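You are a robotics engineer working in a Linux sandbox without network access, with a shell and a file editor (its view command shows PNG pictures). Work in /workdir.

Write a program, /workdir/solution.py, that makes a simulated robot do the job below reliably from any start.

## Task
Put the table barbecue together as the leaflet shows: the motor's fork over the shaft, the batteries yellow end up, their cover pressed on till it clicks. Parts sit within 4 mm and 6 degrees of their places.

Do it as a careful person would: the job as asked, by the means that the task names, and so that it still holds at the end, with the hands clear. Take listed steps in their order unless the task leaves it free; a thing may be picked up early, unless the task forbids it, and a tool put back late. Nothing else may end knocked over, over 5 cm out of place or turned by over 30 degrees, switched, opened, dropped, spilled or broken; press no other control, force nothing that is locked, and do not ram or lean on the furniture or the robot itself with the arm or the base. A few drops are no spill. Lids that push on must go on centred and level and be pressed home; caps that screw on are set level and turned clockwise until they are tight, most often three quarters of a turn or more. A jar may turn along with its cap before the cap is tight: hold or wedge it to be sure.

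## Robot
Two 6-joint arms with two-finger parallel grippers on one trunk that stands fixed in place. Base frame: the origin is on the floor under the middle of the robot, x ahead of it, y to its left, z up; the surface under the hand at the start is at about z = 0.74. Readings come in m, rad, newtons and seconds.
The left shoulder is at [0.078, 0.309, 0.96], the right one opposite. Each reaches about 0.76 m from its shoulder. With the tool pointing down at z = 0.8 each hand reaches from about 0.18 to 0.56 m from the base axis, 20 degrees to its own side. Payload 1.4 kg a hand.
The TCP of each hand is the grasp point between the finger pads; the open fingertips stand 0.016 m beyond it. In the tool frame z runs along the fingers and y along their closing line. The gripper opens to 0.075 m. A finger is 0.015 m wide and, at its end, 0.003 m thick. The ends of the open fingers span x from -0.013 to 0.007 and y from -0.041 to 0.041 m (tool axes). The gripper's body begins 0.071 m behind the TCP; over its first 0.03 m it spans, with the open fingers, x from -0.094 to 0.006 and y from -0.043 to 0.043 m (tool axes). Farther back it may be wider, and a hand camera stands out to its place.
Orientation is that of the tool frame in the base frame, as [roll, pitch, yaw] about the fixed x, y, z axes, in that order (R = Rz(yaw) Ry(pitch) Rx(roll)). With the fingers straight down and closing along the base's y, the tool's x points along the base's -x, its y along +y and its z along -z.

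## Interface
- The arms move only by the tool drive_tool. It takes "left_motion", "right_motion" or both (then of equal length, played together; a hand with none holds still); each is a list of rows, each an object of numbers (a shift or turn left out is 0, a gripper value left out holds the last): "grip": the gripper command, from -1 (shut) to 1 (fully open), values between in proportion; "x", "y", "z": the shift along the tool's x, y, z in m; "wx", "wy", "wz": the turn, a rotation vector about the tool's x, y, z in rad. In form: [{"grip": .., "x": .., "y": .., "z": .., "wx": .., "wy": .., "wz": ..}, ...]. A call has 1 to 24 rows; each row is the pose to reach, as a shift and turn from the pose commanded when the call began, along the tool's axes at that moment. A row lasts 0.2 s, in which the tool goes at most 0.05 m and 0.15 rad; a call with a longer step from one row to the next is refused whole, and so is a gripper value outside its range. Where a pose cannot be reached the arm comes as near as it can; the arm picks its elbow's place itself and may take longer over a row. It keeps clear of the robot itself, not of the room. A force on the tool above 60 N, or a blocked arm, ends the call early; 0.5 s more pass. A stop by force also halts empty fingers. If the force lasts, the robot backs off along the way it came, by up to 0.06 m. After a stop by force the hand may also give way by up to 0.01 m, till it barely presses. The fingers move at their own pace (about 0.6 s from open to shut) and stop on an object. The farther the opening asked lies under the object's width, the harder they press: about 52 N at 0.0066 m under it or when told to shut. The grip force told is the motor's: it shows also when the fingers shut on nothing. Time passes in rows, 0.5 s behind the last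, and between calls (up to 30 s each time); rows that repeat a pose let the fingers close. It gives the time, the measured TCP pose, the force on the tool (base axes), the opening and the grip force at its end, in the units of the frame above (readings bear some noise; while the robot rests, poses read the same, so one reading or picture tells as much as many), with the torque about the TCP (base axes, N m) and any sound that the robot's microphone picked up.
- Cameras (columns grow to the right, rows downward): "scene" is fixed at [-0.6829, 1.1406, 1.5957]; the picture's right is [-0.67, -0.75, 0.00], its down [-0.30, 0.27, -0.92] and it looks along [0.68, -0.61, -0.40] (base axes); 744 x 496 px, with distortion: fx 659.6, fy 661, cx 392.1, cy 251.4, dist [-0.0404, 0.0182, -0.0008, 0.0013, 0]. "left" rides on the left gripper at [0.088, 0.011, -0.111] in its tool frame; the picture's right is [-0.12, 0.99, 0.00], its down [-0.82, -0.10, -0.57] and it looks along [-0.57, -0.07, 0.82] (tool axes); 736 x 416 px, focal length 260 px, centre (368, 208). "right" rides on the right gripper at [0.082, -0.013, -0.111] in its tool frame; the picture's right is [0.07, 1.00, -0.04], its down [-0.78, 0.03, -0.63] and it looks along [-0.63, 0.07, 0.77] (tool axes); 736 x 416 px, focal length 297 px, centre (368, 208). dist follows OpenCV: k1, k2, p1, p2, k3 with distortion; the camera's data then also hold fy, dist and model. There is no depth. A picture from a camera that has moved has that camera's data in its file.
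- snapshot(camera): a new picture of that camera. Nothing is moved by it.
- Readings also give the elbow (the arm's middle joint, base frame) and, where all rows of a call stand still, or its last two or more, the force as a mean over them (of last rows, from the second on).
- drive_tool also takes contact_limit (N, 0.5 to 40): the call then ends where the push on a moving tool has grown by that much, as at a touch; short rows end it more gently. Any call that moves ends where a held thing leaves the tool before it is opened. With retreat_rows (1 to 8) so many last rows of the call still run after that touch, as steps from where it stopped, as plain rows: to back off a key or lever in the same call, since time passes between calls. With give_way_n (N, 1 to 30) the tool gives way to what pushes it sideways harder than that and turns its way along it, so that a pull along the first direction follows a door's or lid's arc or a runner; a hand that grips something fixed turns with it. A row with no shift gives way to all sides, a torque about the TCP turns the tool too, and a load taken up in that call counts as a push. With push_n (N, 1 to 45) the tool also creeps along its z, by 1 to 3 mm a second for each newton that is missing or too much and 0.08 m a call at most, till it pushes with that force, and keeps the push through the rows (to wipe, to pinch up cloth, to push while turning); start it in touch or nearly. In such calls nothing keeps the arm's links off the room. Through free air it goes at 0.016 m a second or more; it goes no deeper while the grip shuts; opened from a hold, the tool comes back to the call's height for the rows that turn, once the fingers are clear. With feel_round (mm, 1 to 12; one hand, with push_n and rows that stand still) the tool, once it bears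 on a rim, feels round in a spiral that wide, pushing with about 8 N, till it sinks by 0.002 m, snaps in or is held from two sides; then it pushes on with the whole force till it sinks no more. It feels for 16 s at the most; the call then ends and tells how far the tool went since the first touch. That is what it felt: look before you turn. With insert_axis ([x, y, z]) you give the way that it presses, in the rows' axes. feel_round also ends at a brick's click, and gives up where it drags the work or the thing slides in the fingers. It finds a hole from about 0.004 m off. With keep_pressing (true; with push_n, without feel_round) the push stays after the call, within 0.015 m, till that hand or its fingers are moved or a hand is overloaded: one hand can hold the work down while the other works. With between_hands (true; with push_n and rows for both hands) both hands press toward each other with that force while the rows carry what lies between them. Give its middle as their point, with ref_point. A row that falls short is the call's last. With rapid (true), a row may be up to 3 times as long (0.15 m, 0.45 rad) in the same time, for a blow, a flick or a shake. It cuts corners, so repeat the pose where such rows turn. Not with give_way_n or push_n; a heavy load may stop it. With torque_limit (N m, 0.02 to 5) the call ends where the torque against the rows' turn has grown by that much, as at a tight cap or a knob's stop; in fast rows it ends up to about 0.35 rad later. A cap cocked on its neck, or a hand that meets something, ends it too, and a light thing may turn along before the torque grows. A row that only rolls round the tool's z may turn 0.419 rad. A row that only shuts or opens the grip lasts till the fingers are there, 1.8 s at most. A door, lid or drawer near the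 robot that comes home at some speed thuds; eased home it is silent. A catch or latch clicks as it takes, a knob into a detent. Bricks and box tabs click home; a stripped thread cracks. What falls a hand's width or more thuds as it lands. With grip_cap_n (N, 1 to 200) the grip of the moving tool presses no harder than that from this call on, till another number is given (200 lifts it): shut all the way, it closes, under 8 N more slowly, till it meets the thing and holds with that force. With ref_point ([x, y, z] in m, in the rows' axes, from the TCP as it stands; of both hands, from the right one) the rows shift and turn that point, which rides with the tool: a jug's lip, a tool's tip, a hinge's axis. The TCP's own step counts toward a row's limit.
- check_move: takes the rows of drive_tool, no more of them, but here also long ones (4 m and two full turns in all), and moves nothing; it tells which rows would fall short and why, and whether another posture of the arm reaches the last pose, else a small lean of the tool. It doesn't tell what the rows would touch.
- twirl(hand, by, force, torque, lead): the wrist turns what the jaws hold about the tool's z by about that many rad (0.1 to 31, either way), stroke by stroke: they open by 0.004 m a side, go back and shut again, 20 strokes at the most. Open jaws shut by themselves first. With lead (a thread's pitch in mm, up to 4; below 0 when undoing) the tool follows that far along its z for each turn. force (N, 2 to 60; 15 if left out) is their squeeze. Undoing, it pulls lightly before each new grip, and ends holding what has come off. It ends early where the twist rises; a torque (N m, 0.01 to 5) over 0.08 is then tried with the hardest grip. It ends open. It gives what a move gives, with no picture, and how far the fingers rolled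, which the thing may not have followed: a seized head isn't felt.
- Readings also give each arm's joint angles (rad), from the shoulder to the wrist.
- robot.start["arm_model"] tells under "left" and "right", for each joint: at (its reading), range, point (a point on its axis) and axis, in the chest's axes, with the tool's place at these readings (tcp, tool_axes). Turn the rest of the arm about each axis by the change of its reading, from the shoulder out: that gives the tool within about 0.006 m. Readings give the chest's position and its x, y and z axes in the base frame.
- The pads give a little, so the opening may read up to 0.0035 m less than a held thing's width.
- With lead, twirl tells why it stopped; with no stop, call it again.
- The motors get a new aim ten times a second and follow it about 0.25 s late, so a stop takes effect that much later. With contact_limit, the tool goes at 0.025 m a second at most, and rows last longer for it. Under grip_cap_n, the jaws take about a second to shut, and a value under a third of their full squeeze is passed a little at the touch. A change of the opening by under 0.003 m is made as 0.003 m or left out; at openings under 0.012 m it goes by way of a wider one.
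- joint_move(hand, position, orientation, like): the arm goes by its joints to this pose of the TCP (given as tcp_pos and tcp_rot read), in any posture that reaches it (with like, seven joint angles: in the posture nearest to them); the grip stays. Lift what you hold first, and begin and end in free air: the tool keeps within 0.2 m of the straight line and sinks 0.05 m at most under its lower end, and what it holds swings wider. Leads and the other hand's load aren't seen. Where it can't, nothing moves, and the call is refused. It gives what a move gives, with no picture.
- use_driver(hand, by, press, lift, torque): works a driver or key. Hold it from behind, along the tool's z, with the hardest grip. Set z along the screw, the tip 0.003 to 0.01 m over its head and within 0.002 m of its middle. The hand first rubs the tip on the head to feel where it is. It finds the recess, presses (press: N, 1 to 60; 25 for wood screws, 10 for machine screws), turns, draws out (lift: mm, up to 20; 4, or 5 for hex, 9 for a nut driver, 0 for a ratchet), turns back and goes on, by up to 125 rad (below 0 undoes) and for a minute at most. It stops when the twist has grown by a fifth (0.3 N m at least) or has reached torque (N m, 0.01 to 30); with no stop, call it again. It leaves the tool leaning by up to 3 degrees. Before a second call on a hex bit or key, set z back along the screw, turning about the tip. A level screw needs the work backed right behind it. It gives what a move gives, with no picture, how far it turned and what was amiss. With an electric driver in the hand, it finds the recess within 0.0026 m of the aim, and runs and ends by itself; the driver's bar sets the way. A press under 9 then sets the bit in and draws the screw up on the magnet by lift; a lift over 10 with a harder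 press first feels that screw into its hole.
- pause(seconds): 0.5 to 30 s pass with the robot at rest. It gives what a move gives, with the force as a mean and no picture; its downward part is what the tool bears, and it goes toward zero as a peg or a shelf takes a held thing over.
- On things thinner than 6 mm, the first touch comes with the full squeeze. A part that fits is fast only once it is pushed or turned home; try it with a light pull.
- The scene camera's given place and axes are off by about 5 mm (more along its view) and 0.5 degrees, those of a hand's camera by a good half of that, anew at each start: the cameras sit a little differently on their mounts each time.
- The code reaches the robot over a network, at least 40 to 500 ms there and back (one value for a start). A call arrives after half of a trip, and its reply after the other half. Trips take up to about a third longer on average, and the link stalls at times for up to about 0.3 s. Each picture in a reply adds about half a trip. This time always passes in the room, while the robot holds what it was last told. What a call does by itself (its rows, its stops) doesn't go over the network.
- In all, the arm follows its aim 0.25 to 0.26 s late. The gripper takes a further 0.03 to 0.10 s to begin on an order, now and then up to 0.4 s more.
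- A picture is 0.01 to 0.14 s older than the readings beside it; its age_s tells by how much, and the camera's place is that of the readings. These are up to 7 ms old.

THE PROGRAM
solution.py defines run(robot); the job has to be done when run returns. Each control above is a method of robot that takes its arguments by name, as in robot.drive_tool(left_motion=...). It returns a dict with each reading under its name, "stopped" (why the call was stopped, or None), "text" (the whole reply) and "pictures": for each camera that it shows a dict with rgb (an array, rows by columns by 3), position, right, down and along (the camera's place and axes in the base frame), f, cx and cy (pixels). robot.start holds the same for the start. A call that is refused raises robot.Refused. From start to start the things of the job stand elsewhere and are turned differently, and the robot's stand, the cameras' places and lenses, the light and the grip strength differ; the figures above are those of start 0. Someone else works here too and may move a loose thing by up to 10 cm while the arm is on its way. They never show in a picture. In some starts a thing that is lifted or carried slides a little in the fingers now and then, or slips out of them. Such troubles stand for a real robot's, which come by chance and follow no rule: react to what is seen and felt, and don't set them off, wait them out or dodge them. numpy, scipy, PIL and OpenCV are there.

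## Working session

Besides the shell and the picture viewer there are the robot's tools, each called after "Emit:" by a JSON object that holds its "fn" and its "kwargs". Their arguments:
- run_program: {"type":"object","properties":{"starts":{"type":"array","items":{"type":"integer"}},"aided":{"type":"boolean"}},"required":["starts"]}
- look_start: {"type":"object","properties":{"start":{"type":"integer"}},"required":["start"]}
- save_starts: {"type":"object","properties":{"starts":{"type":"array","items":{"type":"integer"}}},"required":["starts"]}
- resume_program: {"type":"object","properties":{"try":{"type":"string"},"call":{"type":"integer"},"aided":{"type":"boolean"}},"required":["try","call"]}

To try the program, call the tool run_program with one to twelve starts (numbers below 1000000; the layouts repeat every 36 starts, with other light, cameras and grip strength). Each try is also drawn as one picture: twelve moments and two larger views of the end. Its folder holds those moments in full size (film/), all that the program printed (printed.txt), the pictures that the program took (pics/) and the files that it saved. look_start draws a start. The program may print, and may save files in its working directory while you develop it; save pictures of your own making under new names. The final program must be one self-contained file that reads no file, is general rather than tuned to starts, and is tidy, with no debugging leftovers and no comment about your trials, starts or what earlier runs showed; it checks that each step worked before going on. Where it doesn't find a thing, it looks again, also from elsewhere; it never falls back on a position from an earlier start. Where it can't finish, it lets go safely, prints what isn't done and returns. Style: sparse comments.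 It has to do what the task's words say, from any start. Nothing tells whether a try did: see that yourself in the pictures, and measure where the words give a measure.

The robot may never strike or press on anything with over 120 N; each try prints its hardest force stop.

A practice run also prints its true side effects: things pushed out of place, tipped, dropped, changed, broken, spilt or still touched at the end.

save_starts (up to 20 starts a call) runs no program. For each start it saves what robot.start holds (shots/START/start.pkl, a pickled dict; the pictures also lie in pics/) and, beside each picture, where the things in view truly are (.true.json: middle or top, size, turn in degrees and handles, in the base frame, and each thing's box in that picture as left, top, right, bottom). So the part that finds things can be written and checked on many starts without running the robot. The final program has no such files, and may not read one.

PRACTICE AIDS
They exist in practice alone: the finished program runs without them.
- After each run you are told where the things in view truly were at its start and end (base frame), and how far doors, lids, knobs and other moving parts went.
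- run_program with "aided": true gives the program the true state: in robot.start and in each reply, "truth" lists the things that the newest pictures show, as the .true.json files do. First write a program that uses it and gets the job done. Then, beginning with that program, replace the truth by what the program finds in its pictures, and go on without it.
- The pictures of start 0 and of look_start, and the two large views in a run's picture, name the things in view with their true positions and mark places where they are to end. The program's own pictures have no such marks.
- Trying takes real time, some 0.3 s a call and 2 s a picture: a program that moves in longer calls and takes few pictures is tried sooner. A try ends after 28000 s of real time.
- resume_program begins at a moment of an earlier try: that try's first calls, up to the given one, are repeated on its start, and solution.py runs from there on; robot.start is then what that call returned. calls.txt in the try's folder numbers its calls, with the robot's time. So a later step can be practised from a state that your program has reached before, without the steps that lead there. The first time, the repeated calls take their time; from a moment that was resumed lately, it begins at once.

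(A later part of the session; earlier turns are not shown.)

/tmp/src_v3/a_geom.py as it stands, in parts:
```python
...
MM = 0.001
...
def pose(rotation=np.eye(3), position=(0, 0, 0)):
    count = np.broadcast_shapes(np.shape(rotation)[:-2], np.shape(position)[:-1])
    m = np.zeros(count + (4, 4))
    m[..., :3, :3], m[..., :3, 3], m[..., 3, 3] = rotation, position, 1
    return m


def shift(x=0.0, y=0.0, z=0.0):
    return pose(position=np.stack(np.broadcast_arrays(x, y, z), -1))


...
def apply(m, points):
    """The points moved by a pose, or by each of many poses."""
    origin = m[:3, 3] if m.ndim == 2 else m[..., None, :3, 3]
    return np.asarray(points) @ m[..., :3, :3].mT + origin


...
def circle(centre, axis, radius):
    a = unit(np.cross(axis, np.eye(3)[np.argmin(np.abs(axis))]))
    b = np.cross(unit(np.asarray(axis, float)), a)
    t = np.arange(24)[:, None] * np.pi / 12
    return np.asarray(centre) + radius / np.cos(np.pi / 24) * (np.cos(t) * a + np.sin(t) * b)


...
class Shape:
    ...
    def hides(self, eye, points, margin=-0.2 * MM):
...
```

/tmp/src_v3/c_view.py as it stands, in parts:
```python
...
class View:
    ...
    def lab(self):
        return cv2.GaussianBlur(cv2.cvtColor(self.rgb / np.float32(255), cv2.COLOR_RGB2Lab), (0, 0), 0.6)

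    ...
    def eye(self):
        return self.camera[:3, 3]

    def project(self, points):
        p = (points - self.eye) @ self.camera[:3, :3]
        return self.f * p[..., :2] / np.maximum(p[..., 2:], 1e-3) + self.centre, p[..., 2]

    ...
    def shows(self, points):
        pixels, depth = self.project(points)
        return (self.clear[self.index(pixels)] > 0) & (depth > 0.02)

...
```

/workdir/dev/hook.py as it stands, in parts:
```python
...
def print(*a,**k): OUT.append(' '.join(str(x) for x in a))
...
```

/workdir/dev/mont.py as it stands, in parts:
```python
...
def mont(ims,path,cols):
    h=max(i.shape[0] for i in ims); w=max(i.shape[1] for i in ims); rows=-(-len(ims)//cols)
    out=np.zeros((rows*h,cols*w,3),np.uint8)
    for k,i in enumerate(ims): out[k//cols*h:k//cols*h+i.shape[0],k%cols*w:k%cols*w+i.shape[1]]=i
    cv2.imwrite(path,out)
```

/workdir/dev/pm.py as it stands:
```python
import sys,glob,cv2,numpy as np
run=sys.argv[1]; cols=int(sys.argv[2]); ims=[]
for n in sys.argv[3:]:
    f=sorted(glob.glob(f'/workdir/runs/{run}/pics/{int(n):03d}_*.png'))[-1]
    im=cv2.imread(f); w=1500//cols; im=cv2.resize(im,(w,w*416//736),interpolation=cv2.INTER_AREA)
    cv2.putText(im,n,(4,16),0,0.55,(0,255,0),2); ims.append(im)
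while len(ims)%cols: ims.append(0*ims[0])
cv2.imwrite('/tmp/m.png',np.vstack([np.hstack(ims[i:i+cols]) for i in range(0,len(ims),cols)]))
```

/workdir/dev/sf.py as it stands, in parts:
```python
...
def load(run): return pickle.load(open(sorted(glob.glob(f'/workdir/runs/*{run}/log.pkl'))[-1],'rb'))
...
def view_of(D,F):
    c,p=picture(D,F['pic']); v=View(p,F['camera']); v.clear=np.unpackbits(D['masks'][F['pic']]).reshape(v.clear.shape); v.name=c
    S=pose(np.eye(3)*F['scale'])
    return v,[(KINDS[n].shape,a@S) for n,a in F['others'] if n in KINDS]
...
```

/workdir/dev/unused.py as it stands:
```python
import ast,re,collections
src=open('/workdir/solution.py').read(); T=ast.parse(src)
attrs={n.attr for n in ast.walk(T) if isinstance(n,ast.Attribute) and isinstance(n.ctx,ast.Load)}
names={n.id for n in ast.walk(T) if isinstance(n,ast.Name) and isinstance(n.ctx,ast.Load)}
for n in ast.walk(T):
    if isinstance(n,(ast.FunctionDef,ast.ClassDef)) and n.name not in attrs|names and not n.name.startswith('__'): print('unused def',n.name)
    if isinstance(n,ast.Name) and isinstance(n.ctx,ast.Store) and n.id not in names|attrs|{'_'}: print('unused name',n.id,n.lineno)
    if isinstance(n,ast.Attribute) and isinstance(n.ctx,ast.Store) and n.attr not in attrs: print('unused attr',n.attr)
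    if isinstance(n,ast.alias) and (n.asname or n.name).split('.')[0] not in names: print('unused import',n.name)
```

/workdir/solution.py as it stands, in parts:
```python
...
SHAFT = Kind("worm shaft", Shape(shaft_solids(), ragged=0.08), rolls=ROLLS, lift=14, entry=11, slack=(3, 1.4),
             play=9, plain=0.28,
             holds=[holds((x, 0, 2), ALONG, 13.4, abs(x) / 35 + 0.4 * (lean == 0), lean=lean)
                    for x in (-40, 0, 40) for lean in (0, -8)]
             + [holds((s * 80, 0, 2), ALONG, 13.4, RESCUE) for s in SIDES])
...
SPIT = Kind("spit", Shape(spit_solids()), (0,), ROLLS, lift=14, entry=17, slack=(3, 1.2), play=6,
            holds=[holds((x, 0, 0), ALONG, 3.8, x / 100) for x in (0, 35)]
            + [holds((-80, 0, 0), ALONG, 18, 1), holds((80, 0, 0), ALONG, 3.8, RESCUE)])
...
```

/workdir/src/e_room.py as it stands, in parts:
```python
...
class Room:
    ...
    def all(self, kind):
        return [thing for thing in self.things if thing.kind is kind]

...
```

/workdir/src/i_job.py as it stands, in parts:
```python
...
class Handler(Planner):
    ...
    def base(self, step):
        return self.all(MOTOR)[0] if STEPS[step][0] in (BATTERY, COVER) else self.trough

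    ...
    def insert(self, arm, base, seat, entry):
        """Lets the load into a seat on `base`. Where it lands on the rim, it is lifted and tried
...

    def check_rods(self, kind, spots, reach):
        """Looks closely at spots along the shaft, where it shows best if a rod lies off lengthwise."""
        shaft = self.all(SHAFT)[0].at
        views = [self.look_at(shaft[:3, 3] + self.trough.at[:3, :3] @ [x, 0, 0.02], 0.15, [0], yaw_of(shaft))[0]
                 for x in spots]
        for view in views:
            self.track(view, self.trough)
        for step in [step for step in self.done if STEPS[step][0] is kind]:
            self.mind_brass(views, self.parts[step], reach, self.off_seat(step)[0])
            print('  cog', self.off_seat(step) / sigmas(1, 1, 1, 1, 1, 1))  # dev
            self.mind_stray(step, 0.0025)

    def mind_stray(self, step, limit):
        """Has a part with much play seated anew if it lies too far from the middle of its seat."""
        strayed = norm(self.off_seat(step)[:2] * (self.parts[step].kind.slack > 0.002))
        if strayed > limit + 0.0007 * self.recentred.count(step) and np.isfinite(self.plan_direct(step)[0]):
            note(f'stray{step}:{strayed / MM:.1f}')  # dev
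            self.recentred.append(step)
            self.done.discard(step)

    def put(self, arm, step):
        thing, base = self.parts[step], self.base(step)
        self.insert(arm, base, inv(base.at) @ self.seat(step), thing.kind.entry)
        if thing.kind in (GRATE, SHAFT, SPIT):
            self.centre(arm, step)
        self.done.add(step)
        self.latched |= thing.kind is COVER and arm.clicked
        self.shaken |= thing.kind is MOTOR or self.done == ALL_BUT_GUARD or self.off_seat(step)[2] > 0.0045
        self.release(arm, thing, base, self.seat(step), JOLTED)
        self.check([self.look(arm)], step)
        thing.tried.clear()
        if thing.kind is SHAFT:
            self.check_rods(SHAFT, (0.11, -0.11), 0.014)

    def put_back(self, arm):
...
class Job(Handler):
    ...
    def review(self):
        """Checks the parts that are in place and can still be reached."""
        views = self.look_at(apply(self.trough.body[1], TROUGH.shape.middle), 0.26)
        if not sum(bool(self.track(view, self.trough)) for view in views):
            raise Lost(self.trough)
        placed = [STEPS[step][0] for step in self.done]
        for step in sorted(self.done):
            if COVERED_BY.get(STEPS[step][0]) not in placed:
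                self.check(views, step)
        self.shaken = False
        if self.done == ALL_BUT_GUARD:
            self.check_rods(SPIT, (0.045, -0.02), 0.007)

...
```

View /workdir/view/a.png

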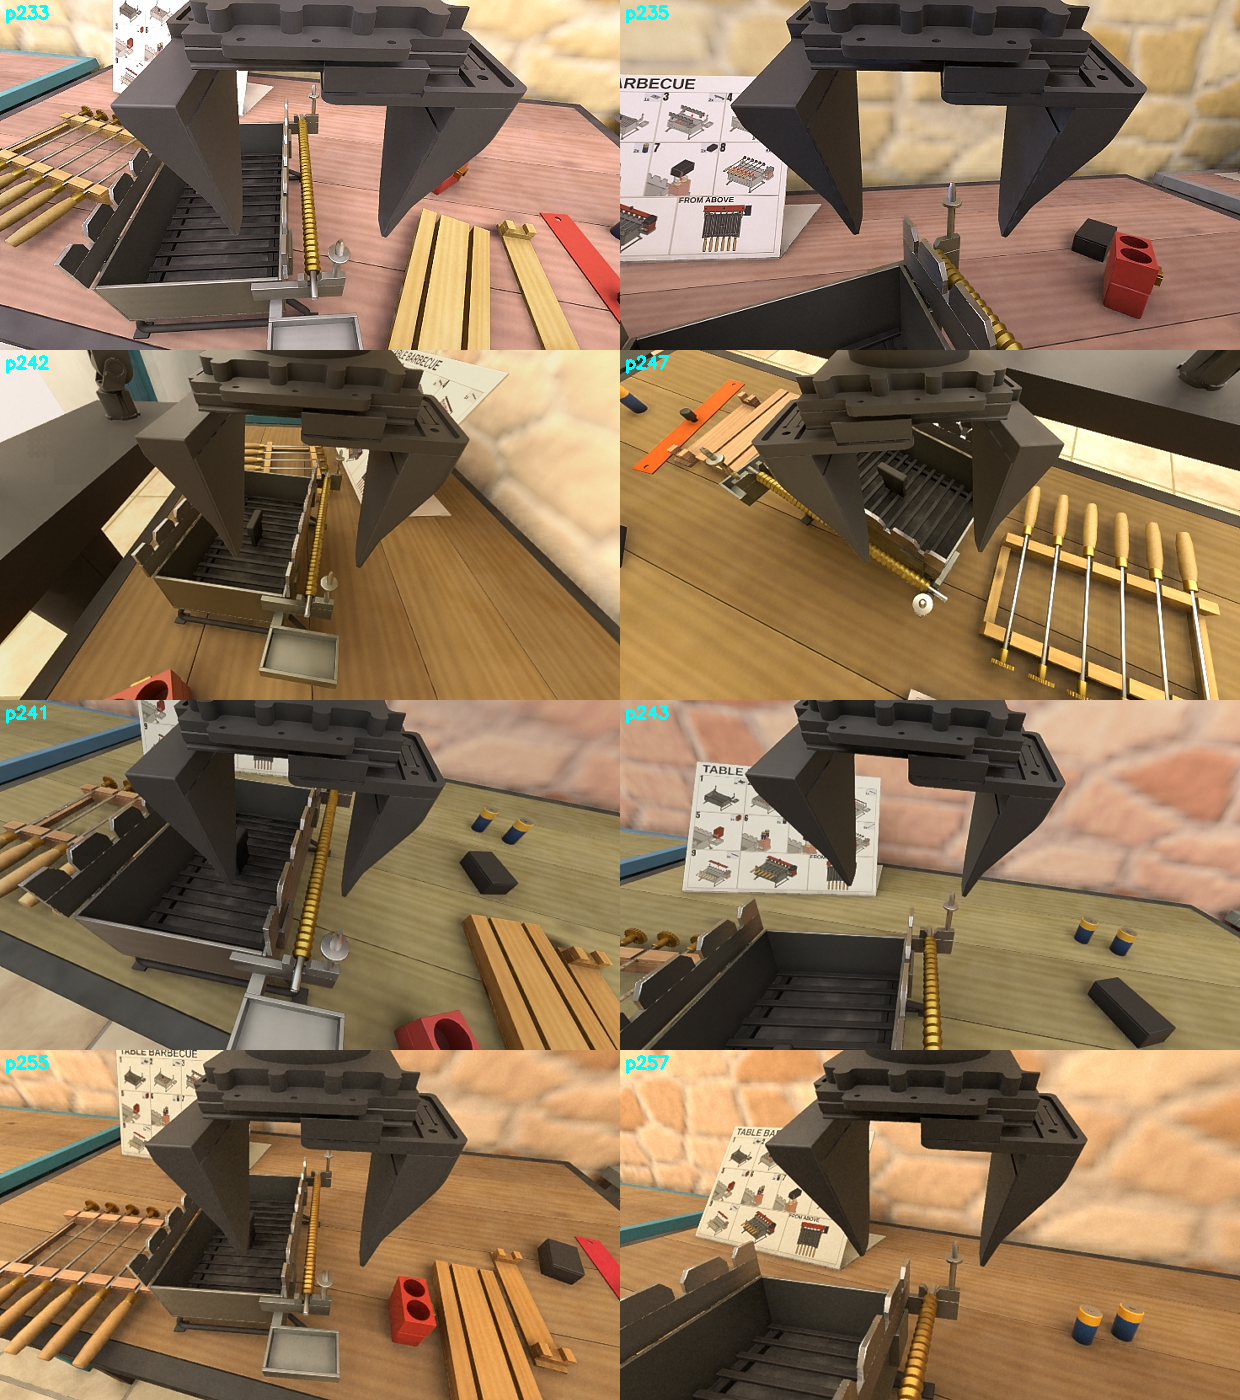

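```bash
cd /workdir; cat > /tmp/q.py <<'E'
import sys; sys.path.insert(0,'/workdir/src'); sys.path.insert(0,'/workdir/dev')
from sf import *
for run,p in (('047_start222',233),('047_start319',242),('047_start223',241),('047_start224',255)):
    D=load(run); F=[x for x in D['fits'] if x['pic']==p and x['kind']=='trough'][-1]; v,O=view_of(D,F)
    at=F['at']@pose(np.eye(3)*F['scale'])@shift(0,.0966,.1106); s=[.117,0,0]-apply(inv(at),v.eye); sl=s[0]/norm(s[1:])
    al=np.arange(-68,68)*MM/4; line=apply(at,np.outer(.117+al+sl*.0025,[1,0,0]))
    y=cv2.remap(v.lab(),np.float32([v.project(line)[0]]),None,cv2.INTER_LINEAR)[0,:,2]
    print(run,(s*1000).round(),round(sl,2),al[12+(-np.correlate(y,np.sign(np.arange(-12,13)))).argmax()]*1000,v.project(line[[0,-1]])[0].round().tolist())
E
python /tmp/q.py
```

```text
047_start222 [-112.   13. -198.] -0.56 7.75 [[363.0, 127.0], [360.0, 83.0]]
047_start319 [-125.   -8. -211.] -0.59 -1.5 [[366.0, 140.0], [371.0, 105.0]]
047_start223 [ -60.   -5. -150.] -0.4 0.0 [[371.0, 138.0], [382.0, 81.0]]
047_start224 [-128.  -10. -215.] -0.59 -1.0 [[370.0, 142.0], [373.0, 108.0]]
```

```bash
cd /workdir; grep ' pic 23[35] ' runs/047_start222/out.txt | cut -c1-100; cat >> /tmp/q.py <<'E'
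    print(y[::4].round().astype(int).tolist(), F['score'], 'shows',v.shows(line).all(), [(n,bool(KINDS[n].shape.hides(apply(inv(a@pose(np.eye(3)*F['scale'])),v.eye),apply(inv(a@pose(np.eye(3)*F['scale'])),[line.mean(0)]))[0])) for n,a in F['others']+[('trough',F['at'])] if n in('trough','spit rest')])
    im=cv2.resize(v.rgb[...,::-1],None,fx=4,fy=4,interpolation=cv2.INTER_CUBIC); px=v.project(line[[0,68,-1]])[0]
    for q in px: cv2.circle(im,tuple(((q+.5)*4).astype(int)),2,(0,255,0),-1)
    c=(px[1]*4).astype(int); I=globals().setdefault('I',[]); I.append(im[c[1]-170:c[1]+170,c[0]-150:c[0]+150])
mont(I,'/workdir/view/a.png',4)
E
python /tmp/q.py
```

```text
     fit 1567 pic 233 trough 0.65/4677 d [-0.8  2.5  0.2  0.2 -0.   0.2] scale 1.0222
     fit 1568 pic 233 trough 0.65/4648 d [-0.7  2.5  0.1  0.2 -0.   0.2] scale 1.0222
     fit 1569 pic 235 trough 0.24/1994 d [ 4.   3.7  3.6  0.3 -0.1 -0.3] scale 1.0221
     fit 1570 pic 235 trough 0.73/2077 d [15.3 -4.1 -0.8 -0.1 -0.2 -0.9] scale 1.0221
     fit 1571 pic 233 trough 0.21/4294 d [-3.2  4.4  2.4  0.2 -0.2  0.2] scale 1.0221
     fit 1572 pic 235 trough 0.74/2040 d [ 0.9 -0.1 -0.7 -0.1 -0.2  0. ] scale 1.0221
047_start222 [-112.   13. -198.] -0.56 7.75 [[363.0, 127.0], [360.0, 83.0]]
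[50, 47, 44, 45, 49, 50, 49, 47, 46, 48, 50, 50, 48, 45, 43, 43, 48, 49, 48, 45, 44, 48, 52, 52, 45, 25, 21, 18, 15, 14, 13, 11, 9, 8] 0.2106381430224208 shows True [('spit rest', False), ('spit rest', False), ('trough', False)]
047_start319 [-125.   -8. -211.] -0.59 -1.5 [[366.0, 140.0], [371.0, 105.0]]
[45, 45, 44, 41, 41, 43, 46, 47, 46, 44, 42, 43, 46, 47, 44, 37, 27, 19, 16, 16, 15, 15, 15, 15, 15, 14, 14, 14, 14, 14, 14, 13, 12, 12] 0.6273477876347451 shows True [('spit rest', False), ('spit rest', False), ('trough', False)]
047_start223 [ -60.   -5. -150.] -0.4 0.0 [[371.0, 138.0], [382.0, 81.0]]
[40, 44, 48, 49, 46, 41, 40, 45, 49, 50, 47, 42, 41, 47, 52, 53, 47, 32, 15, 10, 9, 8, 7, 6, 6, 6, 6, 7, 7, 7, 7, 8, 8, 9] 0.5656734771963399 shows True [('spit rest', False), ('spit rest', False), ('trough', False)]
047_start224 [-128.  -10. -215.] -0.59 -1.0 [[370.0, 142.0], [373.0, 108.0]]
[57, 58, 56, 53, 51, 52, 55, 57, 55, 51, 46, 45, 47, 49, 47, 40, 31, 22, 16, 14, 13, 13, 13, 14, 15, 15, 15, 15, 16, 16, 16, 16, 16, 16] 0.5715453215205978 shows True [('spit rest', False), ('spit rest', False), ('trough', False)]
```

View /workdir/view/a.png

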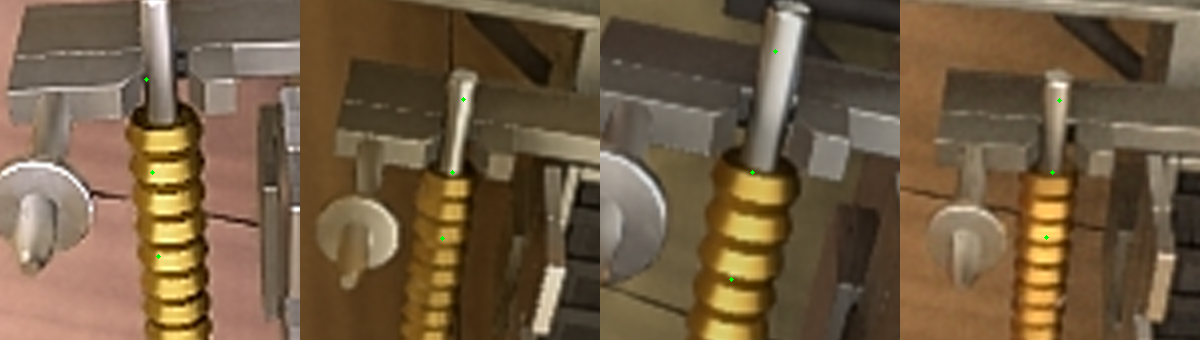

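```bash
cd /workdir; python - <<'E'
import sys; sys.path.insert(0,'dev'); from ed import sub
sub('src/i_job.py','def check_rods(self, kind, spots, reach):','def check_rods(self, kind, spots, reach, limit):',
'            self.mind_stray(step, 0.0025)\n','            self.mind_stray(step, limit)\n',
'''            self.check_rods(SHAFT, (0.11, -0.11), 0.014)
''','''            near_end = np.copysign(0.11, apply(inv(base.at), arm.foot)[0])
            self.check_rods(SHAFT, [near_end], 0.014, 0.004)
''','self.check_rods(SPIT, (0.045, -0.02), 0.007)','self.check_rods(SPIT, (0.045, -0.02), 0.007, 0.0025)')
E
python dev/build.py; python -m py_compile solution.py; python dev/unused.py; python -m pyflakes solution.py 2>/dev/null | head; grep -n "dev\b\|note(\|pickle\|open(" solution.py | head; grep -n "print(" solution.py; sed -n '/def confirm/,/def find_trough/p' solution.py; cp solution.py /tmp/final_v4.py
```

```text
2682 lines
unused def run
895:        self.note(robot.start)
1006:    def note(self, reply):
1029:            self.note(self.robot.drive_tool(**{f"{self.side}_motion": rows}))
1071:            self.note(self.robot.joint_move(
1081:        self.note(self.robot.drive_tool(**{f"{self.side}_motion": [{}] * 8}, push_n=force))
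1509:def footprint(points, spacing=0.014):
1589:                for point in footprint(apply(lie, kind.shape.probes * self.scale), 0.008):
1885:        outline = footprint(apply(lie, thing.kind.shape.probes) * self.scale)
1996:        outline, plans = footprint(corners - top), []
2033:        outline = footprint(np.concatenate([apply(self.seat_on_trough(step), kind.shape.probes * self.scale)
2063:        outline = footprint(np.concatenate([apply(inv(here) @ t.body[1], t.kind.shape.probes)
2670:                    print(f"While clearing up: {trouble}.")
2673:        print(f"Not done: {', '.join(left)}." if left else "The barbecue is put together.")
2681:        print(f"Stopped: {trouble}.")
    def confirm(self, views, thing, tries=40):
        probes = apply(thing.body[1], thing.kind.shape.probes)
        shares = np.array([self.restored(view).shows(probes).mean() for view in views])
        views = [views[k] for k in np.argsort(-shares) if shares[k] > 0.4]
        views = [view for view in views if self.observe(view, thing, tries=tries)]
        self.mind_twins(views, thing)
        for part in [t for t in self.things if t.rides_on(thing) and thing.kind is not TROUGH]:
            if part.kind is SHAFT:
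                self.mind_brass(views, part, 0.024)
            elif thing.kind in STOCK and part is not thing:
                self.mind_offset(views[:8], part)

    def find_trough(self, views):
```

Emit:
{"fn": "run_program", "kwargs": {"starts": [322,323,324,325,326,327,328,329]}}

```text
start 322: the program ran to its end; ended at 1033 s after 639 calls; force stops 0; side effects: none; picture: runs/048_start322/film.png
truly, at the start (base frame, m): barbecue trough middle [0.594, -0.081, 0.815], turned 3.0 degrees; charcoal grate middle [0.293, -0.058, 0.761], turned -94.0 degrees; notched spit rest middle [0.474, -0.322, 0.769], turned 4.0 degrees; notched spit rest middle [0.471, -0.279, 0.769], turned 4.0 degrees; brass worm shaft middle [0.38, -0.452, 0.755], turned 1.0 degrees; red spit motor middle [0.297, -0.227, 0.766], turned 25.0 degrees; blue battery middle [0.67, -0.366, 0.757], turned -156.0 degrees; blue battery middle [0.624, -0.224, 0.757], turned -139.0 degrees; cogged spit middle [0.421, 0.355, 0.756], turned -80.0 degrees; cogged spit middle [0.429, 0.309, 0.756], turned -80.0 degrees; cogged spit middle [0.437, 0.263, 0.756], turned -80.0 degrees; cogged spit middle [0.445, 0.219, 0.756], turned -80.0 degrees; cogged spit middle [0.453, 0.172, 0.756], turned -80.0 degrees; cogged spit middle [0.461, 0.127, 0.756], turned -80.0 degrees; red cog guard middle [0.348, -0.572, 0.745], turned 1.0 degrees; battery cover middle [0.538, -0.534, 0.747], turned 155.0 degrees
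truly, at the end (base frame, m): barbecue trough middle [0.346, -0.069, 0.815], turned 180.0 degrees; charcoal grate middle [0.371, -0.047, 0.809], turned 0.0 degrees; notched spit rest middle [0.372, 0.027, 0.848], turned 0.0 degrees; notched spit rest middle [0.371, -0.122, 0.848], turned 0.0 degrees; brass worm shaft middle [0.372, -0.142, 0.844], turned 0.0 degrees; red spit motor middle [0.216, -0.143, 0.838], turned 180.0 degrees; cogged spit middle [0.468, -0.011, 0.866], turned 179.0 degrees; cogged spit middle [0.43, -0.011, 0.866], turned 179.0 degrees; cogged spit middle [0.392, -0.011, 0.866], turned 180.0 degrees; cogged spit middle [0.352, -0.01, 0.866], turned 180.0 degrees; cogged spit middle [0.314, -0.009, 0.866], turned 180.0 degrees; cogged spit middle [0.275, -0.011, 0.866], turned 179.0 degrees; red cog guard middle [0.371, -0.16, 0.897], turned 0.0 degrees; battery cover middle [0.21, -0.143, 0.879], turned -180.0 degrees; shaft block middle [0.38, -0.453, 0.744], turned -89.0 degrees; slotted block middle [0.473, -0.302, 0.744], turned -86.0 degrees
The barbecue is put together.

start 323: the program ran to its end; ended at 1314 s after 660 calls; force stops 0; side effects: none; picture: runs/048_start323/film.png
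truly, at the start (base frame, m): barbecue trough middle [0.685, -0.089, 0.819], turned -21.0 degrees; charcoal grate middle [0.317, -0.037, 0.766], turned -99.0 degrees; notched spit rest middle [0.342, -0.328, 0.775], turned -12.0 degrees; notched spit rest middle [0.349, -0.29, 0.775], turned -12.0 degrees; brass worm shaft middle [0.364, -0.399, 0.761], turned 166.0 degrees; red spit motor middle [0.457, -0.104, 0.771], turned -120.0 degrees; blue battery middle [0.458, 0.073, 0.763], turned 92.0 degrees; blue battery middle [0.386, -0.227, 0.763], turned 152.0 degrees; cogged spit middle [0.455, 0.436, 0.762], turned -89.0 degrees; cogged spit middle [0.456, 0.391, 0.762], turned -89.0 degrees; cogged spit middle [0.456, 0.346, 0.762], turned -89.0 degrees; cogged spit middle [0.457, 0.3, 0.762], turned -89.0 degrees; cogged spit middle [0.457, 0.255, 0.762], turned -89.0 degrees; cogged spit middle [0.458, 0.209, 0.762], turned -89.0 degrees; red cog guard middle [0.343, -0.545, 0.751], turned 160.0 degrees; battery cover middle [0.668, -0.291, 0.753], turned -78.0 degrees
truly, at the end (base frame, m): barbecue trough middle [0.366, -0.1, 0.819], turned -173.0 degrees; notched spit rest middle [0.396, -0.148, 0.852], turned 7.0 degrees; notched spit rest middle [0.377, -0.003, 0.852], turned 7.0 degrees; brass worm shaft middle [0.399, -0.169, 0.848], turned -173.0 degrees; red spit motor middle [0.248, -0.188, 0.842], turned -173.0 degrees; cogged spit middle [0.476, -0.026, 0.87], turned -173.0 degrees; cogged spit middle [0.438, -0.032, 0.87], turned -172.0 degrees; cogged spit middle [0.401, -0.038, 0.87], turned -172.0 degrees; cogged spit middle [0.364, -0.042, 0.87], turned -173.0 degrees; cogged spit middle [0.327, -0.047, 0.87], turned -173.0 degrees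; cogged spit middle [0.288, -0.05, 0.87], turned -173.0 degrees; red cog guard middle [0.401, -0.186, 0.9], turned -173.0 degrees; battery cover middle [0.243, -0.188, 0.882], turned 7.0 degrees; shaft block middle [0.364, -0.399, 0.75], turned -104.0 degrees; slotted block middle [0.345, -0.31, 0.75], turned -102.0 degrees; spit rack middle [0.493, 0.324, 0.752], turned -89.0 degrees
The barbecue is put together.

start 324: the program ran to its end; ended at 229 s after 88 calls; force stops 0; side effects: none; picture: runs/048_start324/film.png
truly, at the start (base frame, m): barbecue trough middle [0.64, -0.092, 0.82], turned -173.0 degrees; charcoal grate middle [0.388, -0.016, 0.767], turned -106.0 degrees; notched spit rest middle [0.466, -0.328, 0.776], turned 1.0 degrees; notched spit rest middle [0.465, -0.287, 0.776], turned 1.0 degrees; brass worm shaft middle [0.378, -0.399, 0.761], turned -6.0 degrees; red spit motor middle [0.331, -0.204, 0.772], turned -109.0 degrees; blue battery middle [0.459, -0.206, 0.763], turned -28.0 degrees; blue battery middle [0.414, -0.559, 0.763], turned 86.0 degrees; cogged spit middle [0.473, 0.387, 0.763], turned -99.0 degrees; cogged spit middle [0.466, 0.343, 0.763], turned -99.0 degrees; cogged spit middle [0.46, 0.297, 0.763], turned -99.0 degrees; cogged spit middle [0.453, 0.253, 0.763], turned -99.0 degrees; cogged spit middle [0.446, 0.207, 0.763], turned -99.0 degrees; cogged spit middle [0.439, 0.163, 0.763], turned -99.0 degrees; red cog guard middle [0.435, -0.487, 0.752], turned 4.0 degrees; battery cover middle [0.626, -0.415, 0.754], turned 26.0 degrees
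truly, at the end (base frame, m): barbecue trough middle [0.64, -0.092, 0.82], turned -173.0 degrees; charcoal grate middle [0.388, -0.016, 0.767], turned -106.0 degrees; notched spit rest middle [0.466, -0.328, 0.776], turned 1.0 degrees; notched spit rest middle [0.465, -0.287, 0.776], turned 1.0 degrees; brass worm shaft middle [0.378, -0.399, 0.761], turned -6.0 degrees; red spit motor middle [0.331, -0.204, 0.772], turned -109.0 degrees; blue battery middle [0.459, -0.206, 0.763], turned -28.0 degrees; blue battery middle [0.414, -0.559, 0.763], turned 86.0 degrees; cogged spit middle [0.473, 0.387, 0.763], turned -99.0 degrees; cogged spit middle [0.466, 0.343, 0.763], turned -99.0 degrees; cogged spit middle [0.46, 0.297, 0.763], turned -99.0 degrees; cogged spit middle [0.453, 0.253, 0.763], turned -99.0 degrees; cogged spit middle [0.446, 0.207, 0.763], turned -99.0 degrees; cogged spit middle [0.439, 0.163, 0.763], turned -99.0 degrees; red cog guard middle [0.435, -0.487, 0.752], turned 4.0 degrees; battery cover middle [0.626, -0.415, 0.754], turned 26.0 degrees
Stopped: the rack of the rests is not to be found.
Not done: grate, spit rest, spit rest, worm shaft, motor, battery, battery, battery cover, spit, spit, spit, spit, spit, spit, cog guard, the cover's click.

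start 325: the program ran to its end; ended at 945 s after 603 calls; force stops 0; side effects: none; picture: runs/048_start325/film.png
truly, at the start (base frame, m): barbecue trough middle [0.52, -0.13, 0.828], turned -92.0 degrees; charcoal grate middle [0.335, -0.045, 0.776], turned -91.0 degrees; notched spit rest middle [0.4, -0.375, 0.785], turned 3.0 degrees; notched spit rest middle [0.398, -0.335, 0.785], turned 3.0 degrees; brass worm shaft middle [0.424, -0.458, 0.77], turned 177.0 degrees; red spit motor middle [0.338, -0.251, 0.781], turned -10.0 degrees; blue battery middle [0.49, -0.602, 0.773], turned 59.0 degrees; blue battery middle [0.73, -0.351, 0.773], turned -60.0 degrees; cogged spit middle [0.445, 0.409, 0.772], turned -81.0 degrees; cogged spit middle [0.452, 0.366, 0.772], turned -81.0 degrees; cogged spit middle [0.459, 0.322, 0.772], turned -81.0 degrees; cogged spit middle [0.466, 0.278, 0.772], turned -81.0 degrees; cogged spit middle [0.473, 0.234, 0.772], turned -81.0 degrees; cogged spit middle [0.479, 0.19, 0.772], turned -81.0 degrees; red cog guard middle [0.48, -0.533, 0.761], turned 0.0 degrees; battery cover middle [0.631, -0.396, 0.763], turned -53.0 degrees
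truly, at the end (base frame, m): barbecue trough middle [0.411, -0.044, 0.828], turned -127.0 degrees; charcoal grate middle [0.408, -0.012, 0.822], turned -126.0 degrees; notched spit rest middle [0.35, 0.031, 0.86], turned 54.0 degrees; notched spit rest middle [0.465, -0.054, 0.86], turned 54.0 degrees; brass worm shaft middle [0.483, -0.066, 0.856], turned -127.0 degrees; red spit motor middle [0.393, -0.186, 0.85], turned -126.0 degrees; cogged spit middle [0.435, 0.085, 0.877], turned -126.0 degrees; cogged spit middle [0.413, 0.055, 0.877], turned -127.0 degrees; cogged spit middle [0.391, 0.025, 0.877], turned -126.0 degrees; cogged spit middle [0.368, -0.004, 0.877], turned -127.0 degrees; cogged spit middle [0.345, -0.034, 0.877], turned -127.0 degrees; cogged spit middle [0.325, -0.064, 0.877], turned -126.0 degrees; red cog guard middle [0.496, -0.075, 0.907], turned 54.0 degrees; battery cover middle [0.39, -0.19, 0.889], turned -126.0 degrees; shaft block middle [0.424, -0.457, 0.761], turned -93.0 degrees; slotted block middle [0.399, -0.354, 0.76], turned -87.0 degrees
The barbecue is put together.

start 326: the program ran to its end; ended at 1021 s after 614 calls; force stops 0; side effects: none; picture: runs/048_start326/film.png
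truly, at the start (base frame, m): barbecue trough middle [0.538, 0.03, 0.818], turned -117.0 degrees; charcoal grate middle [0.268, 0.082, 0.764], turned -95.0 degrees; notched spit rest middle [0.348, -0.247, 0.772], turned 2.0 degrees; notched spit rest middle [0.347, -0.204, 0.772], turned 2.0 degrees; brass worm shaft middle [0.342, -0.324, 0.757], turned 170.0 degrees; red spit motor middle [0.262, -0.102, 0.768], turned -81.0 degrees; blue battery middle [0.527, -0.181, 0.76], turned 171.0 degrees; blue battery middle [0.358, -0.095, 0.76], turned 161.0 degrees; cogged spit middle [0.378, 0.496, 0.759], turned -98.0 degrees; cogged spit middle [0.371, 0.45, 0.759], turned -98.0 degrees; cogged spit middle [0.365, 0.404, 0.759], turned -98.0 degrees; cogged spit middle [0.359, 0.358, 0.759], turned -98.0 degrees; cogged spit middle [0.352, 0.312, 0.759], turned -98.0 degrees; cogged spit middle [0.346, 0.266, 0.759], turned -98.0 degrees; red cog guard middle [0.375, -0.461, 0.748], turned -158.0 degrees; battery cover middle [0.645, -0.223, 0.75], turned 90.0 degrees
truly, at the end (base frame, m): barbecue trough middle [0.371, 0.074, 0.818], turned -168.0 degrees; charcoal grate middle [0.392, 0.101, 0.812], turned -168.0 degrees; notched spit rest middle [0.406, 0.027, 0.852], turned 12.0 degrees; notched spit rest middle [0.376, 0.175, 0.852], turned 12.0 degrees; brass worm shaft middle [0.41, 0.006, 0.847], turned -168.0 degrees; red spit motor middle [0.259, -0.026, 0.841], turned -168.0 degrees; cogged spit middle [0.478, 0.157, 0.869], turned -169.0 degrees; cogged spit middle [0.441, 0.15, 0.869], turned -169.0 degrees; cogged spit middle [0.402, 0.142, 0.869], turned -169.0 degrees; cogged spit middle [0.364, 0.135, 0.869], turned -169.0 degrees; cogged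 spit middle [0.327, 0.127, 0.869], turned -169.0 degrees; cogged spit middle [0.289, 0.119, 0.869], turned -169.0 degrees; red cog guard middle [0.415, -0.01, 0.9], turned -168.0 degrees; battery cover middle [0.254, -0.027, 0.882], turned -168.0 degrees; spit rack middle [0.399, 0.376, 0.749], turned -98.0 degrees; shaft block middle [0.341, -0.324, 0.747], turned -100.0 degrees
The barbecue is put together.

start 327: the program ran to its end; ended at 1194 s after 661 calls; force stops 0; side effects: none; picture: runs/048_start327/film.png
truly, at the start (base frame, m): barbecue trough middle [0.632, -0.027, 0.816], turned -179.0 degrees; charcoal grate middle [0.366, 0.049, 0.762], turned -91.0 degrees; notched spit rest middle [0.424, -0.299, 0.771], turned 5.0 degrees; notched spit rest middle [0.421, -0.257, 0.771], turned 5.0 degrees; brass worm shaft middle [0.49, -0.377, 0.756], turned -8.0 degrees; red spit motor middle [0.382, -0.125, 0.767], turned -82.0 degrees; blue battery middle [0.511, -0.5, 0.759], turned 148.0 degrees; blue battery middle [0.734, -0.401, 0.759], turned 175.0 degrees; cogged spit middle [0.482, 0.448, 0.758], turned -98.0 degrees; cogged spit middle [0.476, 0.402, 0.758], turned -98.0 degrees; cogged spit middle [0.469, 0.356, 0.758], turned -98.0 degrees; cogged spit middle [0.463, 0.31, 0.758], turned -98.0 degrees; cogged spit middle [0.456, 0.264, 0.758], turned -98.0 degrees; cogged spit middle [0.45, 0.218, 0.758], turned -98.0 degrees; red cog guard middle [0.425, -0.436, 0.747], turned -2.0 degrees; battery cover middle [0.601, -0.271, 0.749], turned 99.0 degrees
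truly, at the end (base frame, m): barbecue trough middle [0.422, 0.036, 0.816], turned -175.0 degrees; charcoal grate middle [0.444, 0.061, 0.811], turned -175.0 degrees; notched spit rest middle [0.438, 0.135, 0.85], turned 5.0 degrees; notched spit rest middle [0.453, -0.014, 0.85], turned 5.0 degrees; brass worm shaft middle [0.456, -0.034, 0.846], turned 6.0 degrees; red spit motor middle [0.299, -0.05, 0.84], turned -174.0 degrees; cogged spit middle [0.539, 0.108, 0.868], turned -175.0 degrees; cogged spit middle [0.5, 0.102, 0.868], turned -174.0 degrees; cogged spit middle [0.462, 0.099, 0.868], turned -175.0 degrees; cogged spit middle [0.423, 0.096, 0.868], turned -175.0 degrees; cogged spit middle [0.383, 0.092, 0.868], turned -175.0 degrees; cogged spit middle [0.345, 0.089, 0.868], turned -175.0 degrees; red cog guard middle [0.457, -0.052, 0.899], turned 5.0 degrees; battery cover middle [0.294, -0.051, 0.88], turned -175.0 degrees; shaft block middle [0.49, -0.377, 0.746], turned -98.0 degrees; slotted block middle [0.423, -0.279, 0.746], turned -85.0 degrees
The barbecue is put together.

start 328: the program ran to its end; ended at 1143 s after 651 calls; force stops 0; side effects: none; picture: runs/048_start328/film.png
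truly, at the start (base frame, m): barbecue trough middle [0.689, -0.099, 0.821], turned -9.0 degrees; charcoal grate middle [0.322, -0.029, 0.767], turned -86.0 degrees; notched spit rest middle [0.346, -0.307, 0.776], turned 7.0 degrees; notched spit rest middle [0.341, -0.265, 0.776], turned 7.0 degrees; brass worm shaft middle [0.398, -0.389, 0.761], turned -177.0 degrees; red spit motor middle [0.458, -0.116, 0.772], turned 100.0 degrees; blue battery middle [0.264, -0.206, 0.763], turned 23.0 degrees; blue battery middle [0.638, -0.515, 0.763], turned -168.0 degrees; cogged spit middle [0.445, 0.458, 0.763], turned -77.0 degrees; cogged spit middle [0.455, 0.414, 0.763], turned -77.0 degrees; cogged spit middle [0.465, 0.368, 0.763], turned -77.0 degrees; cogged spit middle [0.475, 0.323, 0.763], turned -77.0 degrees; cogged spit middle [0.485, 0.278, 0.763], turned -77.0 degrees; cogged spit middle [0.495, 0.234, 0.763], turned -77.0 degrees; red cog guard middle [0.393, -0.505, 0.752], turned -12.0 degrees; battery cover middle [0.795, -0.274, 0.754], turned -141.0 degrees
truly, at the end (base frame, m): barbecue trough middle [0.401, -0.027, 0.821], turned -133.0 degrees; charcoal grate middle [0.4, 0.007, 0.815], turned -133.0 degrees; notched spit rest middle [0.348, 0.058, 0.854], turned 46.0 degrees; notched spit rest middle [0.456, -0.044, 0.854], turned 47.0 degrees; brass worm shaft middle [0.47, -0.059, 0.85], turned -133.0 degrees; red spit motor middle [0.365, -0.171, 0.844], turned -133.0 degrees; cogged spit middle [0.441, 0.101, 0.872], turned -134.0 degrees; cogged spit middle [0.414, 0.074, 0.872], turned -134.0 degrees; cogged spit middle [0.387, 0.046, 0.872], turned -133.0 degrees; cogged spit middle [0.362, 0.017, 0.872], turned -134.0 degrees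; cogged spit middle [0.336, -0.011, 0.872], turned -134.0 degrees; cogged spit middle [0.309, -0.038, 0.872], turned -133.0 degrees; red cog guard middle [0.485, -0.071, 0.902], turned 46.0 degrees; battery cover middle [0.361, -0.175, 0.884], turned -133.0 degrees; shaft block middle [0.398, -0.389, 0.751], turned -87.0 degrees; slotted block middle [0.344, -0.286, 0.751], turned -83.0 degrees
The barbecue is put together.

start 329: the program ran to its end; ended at 963 s after 596 calls; force stops 0; side effects: none; picture: runs/048_start329/film.png
truly, at the start (base frame, m): barbecue trough middle [0.564, -0.016, 0.825], turned -105.0 degrees; charcoal grate middle [0.367, 0.063, 0.772], turned -93.0 degrees; notched spit rest middle [0.355, -0.287, 0.781], turned 16.0 degrees; notched spit rest middle [0.342, -0.244, 0.781], turned 16.0 degrees; brass worm shaft middle [0.454, -0.379, 0.767], turned -5.0 degrees; red spit motor middle [0.339, -0.109, 0.777], turned 172.0 degrees; blue battery middle [0.397, -0.526, 0.769], turned 79.0 degrees; blue battery middle [0.698, -0.187, 0.769], turned 85.0 degrees; cogged spit middle [0.555, 0.433, 0.768], turned -111.0 degrees; cogged spit middle [0.539, 0.39, 0.768], turned -111.0 degrees; cogged spit middle [0.522, 0.348, 0.768], turned -111.0 degrees; cogged spit middle [0.506, 0.307, 0.768], turned -111.0 degrees; cogged spit middle [0.49, 0.264, 0.768], turned -111.0 degrees; cogged spit middle [0.474, 0.222, 0.768], turned -111.0 degrees; red cog guard middle [0.336, -0.425, 0.757], turned -5.0 degrees; battery cover middle [0.59, -0.499, 0.759], turned -97.0 degrees
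truly, at the end (base frame, m): barbecue trough middle [0.448, 0.003, 0.825], turned -130.0 degrees; charcoal grate middle [0.447, 0.036, 0.819], turned -130.0 degrees; notched spit rest middle [0.391, 0.082, 0.858], turned 50.0 degrees; notched spit rest middle [0.503, -0.012, 0.858], turned 50.0 degrees; brass worm shaft middle [0.519, -0.025, 0.854], turned 50.0 degrees; red spit motor middle [0.422, -0.141, 0.848], turned -130.0 degrees; cogged spit middle [0.479, 0.131, 0.875], turned -130.0 degrees; cogged spit middle [0.455, 0.102, 0.875], turned -130.0 degrees; cogged spit middle [0.432, 0.073, 0.875], turned -130.0 degrees; cogged spit middle [0.407, 0.045, 0.875], turned -130.0 degrees; cogged spit middle [0.383, 0.016, 0.875], turned -130.0 degrees; cogged spit middle [0.358, -0.013, 0.875], turned -130.0 degrees; red cog guard middle [0.532, -0.035, 0.905], turned 50.0 degrees; battery cover middle [0.418, -0.145, 0.887], turned -130.0 degrees; shaft block middle [0.454, -0.378, 0.756], turned -95.0 degrees; slotted block middle [0.349, -0.266, 0.756], turned -74.0 degrees
The barbecue is put together.
```

```bash
cd /workdir; cat dev/meas.py; cat > dev/ends48.txt <<'E'
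322 346 -69 180 371 -47 372 27 371 -122 372 -142 216 -143 468 -11 430 -11 392 -11 352 -10 314 -9 275 -11 371 -160 210 -143
323 366 -100 -173 nan nan 396 -148 377 -3 399 -169 248 -188 476 -26 438 -32 401 -38 364 -42 327 -47 288 -50 401 -186 243 -188
325 411 -44 -127 408 -12 350 31 465 -54 483 -66 393 -186 435 85 413 55 391 25 368 -4 345 -34 325 -64 496 -75 390 -190
326 371 74 -168 392 101 406 27 376 175 410 6 259 -26 478 157 441 150 402 142 364 135 327 127 289 119 415 -10 254 -27
327 422 36 -175 444 61 438 135 453 -14 456 -34 299 -50 539 108 500 102 462 99 423 96 383 92 345 89 457 -52 294 -51
328 401 -27 -133 400 7 348 58 456 -44 470 -59 365 -171 441 101 414 74 387 46 362 17 336 -11 309 -38 485 -71 361 -175
329 448 3 -130 447 36 391 82 503 -12 519 -25 422 -141 479 131 455 102 432 73 407 45 383 16 358 -13 532 -35 418 -145
E
python dev/meas.py dev/ends48.txt; ls runs/048_start324/pics/*.png | xargs -n1 basename | sed 's/.png//' | tr '\n' ' '; python dev/pm.py 048_start324 3 $(ls runs/048_start324/pics/*right.png | xargs -n1 basename | cut -c1-3 | sed -n '3,8p')
```

```text
# meas.py FILE: offsets (mm) from the seats, from the end lists typed as: start | trough x y yaw | grate | rest | rest | shaft | motor | 6 spits | guard | cover
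import sys; sys.path.insert(0,'/workdir/src')
from b_parts import *
from scipy.optimize import least_squares
np.set_printoptions(precision=1,suppress=True,linewidth=200)
for line in open(sys.argv[1]):
    v=np.array(line.split(),float); n,yaw=v[0],v[3]; p=np.r_[v[1:3],v[4:]].reshape(-1,2)
    def local(q): return (p-q[:2])@rz(q[2]*DEG)[:2,:2]/q[3]
    L=local([*(p[2]+p[3])/2,yaw,1])
    if L[2,1]<L[3,1]: p[[2,3]]=p[[3,2]]
    p[6:12]=p[6:12][np.argsort(L[6:12,0])]
    N=np.array([(25,22.5),(0,0),(0,74.85),(0,-74.85),(0,96.6),(154.75,96.45)]+[(x,-37.2) for x in sorted(NOTCHES)]+[(0,113.8),(160.2,96.6)])
    W=np.ones((14,2)); W[0]=2; W[1]=0; W[4,0]=0; W[6:12,1]=0; W[12]=0
    r=least_squares(lambda q:np.r_[((local(q)-N)*W).ravel(),1.5*(q[2]-yaw)],[*(p[2]+p[3])/2,yaw,1])
    o=(local(r.x)-N)*r.x[3]; d=norm(o,axis=1)
    print(int(n),f'scale {r.x[3]:.3f} grate {d[1]:.1f} rests',d[2:4],f'shaft {d[4]:.1f} motor {d[5]:.1f} spits y',o[6:12,1],f'guard {d[12]:.1f} cover {d[13]:.1f}  MAX {d[1:].max():.1f}')
322 scale 1.002 grate 0.5 rests [0.3 1.2] shaft 1.8 motor 0.4 spits y [ 1.   1.2  1.4  0.6 -0.2  2. ] guard 0.8 cover 0.6  MAX 2.0
000_left 000_right 000_scene 001_left 002_right 009_left 012_left 014_left 017_left 019_left 022_left 027_right 030_right 032_right 035_right 037_right 040_right 041_scene 045_left 048_left 050_left 053_left 055_left 058_left 062_right 064_right 067_right 069_right 071_right 074_right 075_scene 079_left 081_left 084_left 086_left 088_left 091_left 094_right 097_right 099_right 101_right 103_right 106_right 107_scene Traceback (most recent call last):
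  File "/workdir/dev/meas.py", line 14, in <module>
    r=least_squares(lambda q:np.r_[((local(q)-N)*W).ravel(),1.5*(q[2]-yaw)],[*(p[2]+p[3])/2,yaw,1])
    return func(*args, **kwargs)
    raise ValueError("Residuals are not finite in the initial point.")
ValueError: Residuals are not finite in the initial point.
```

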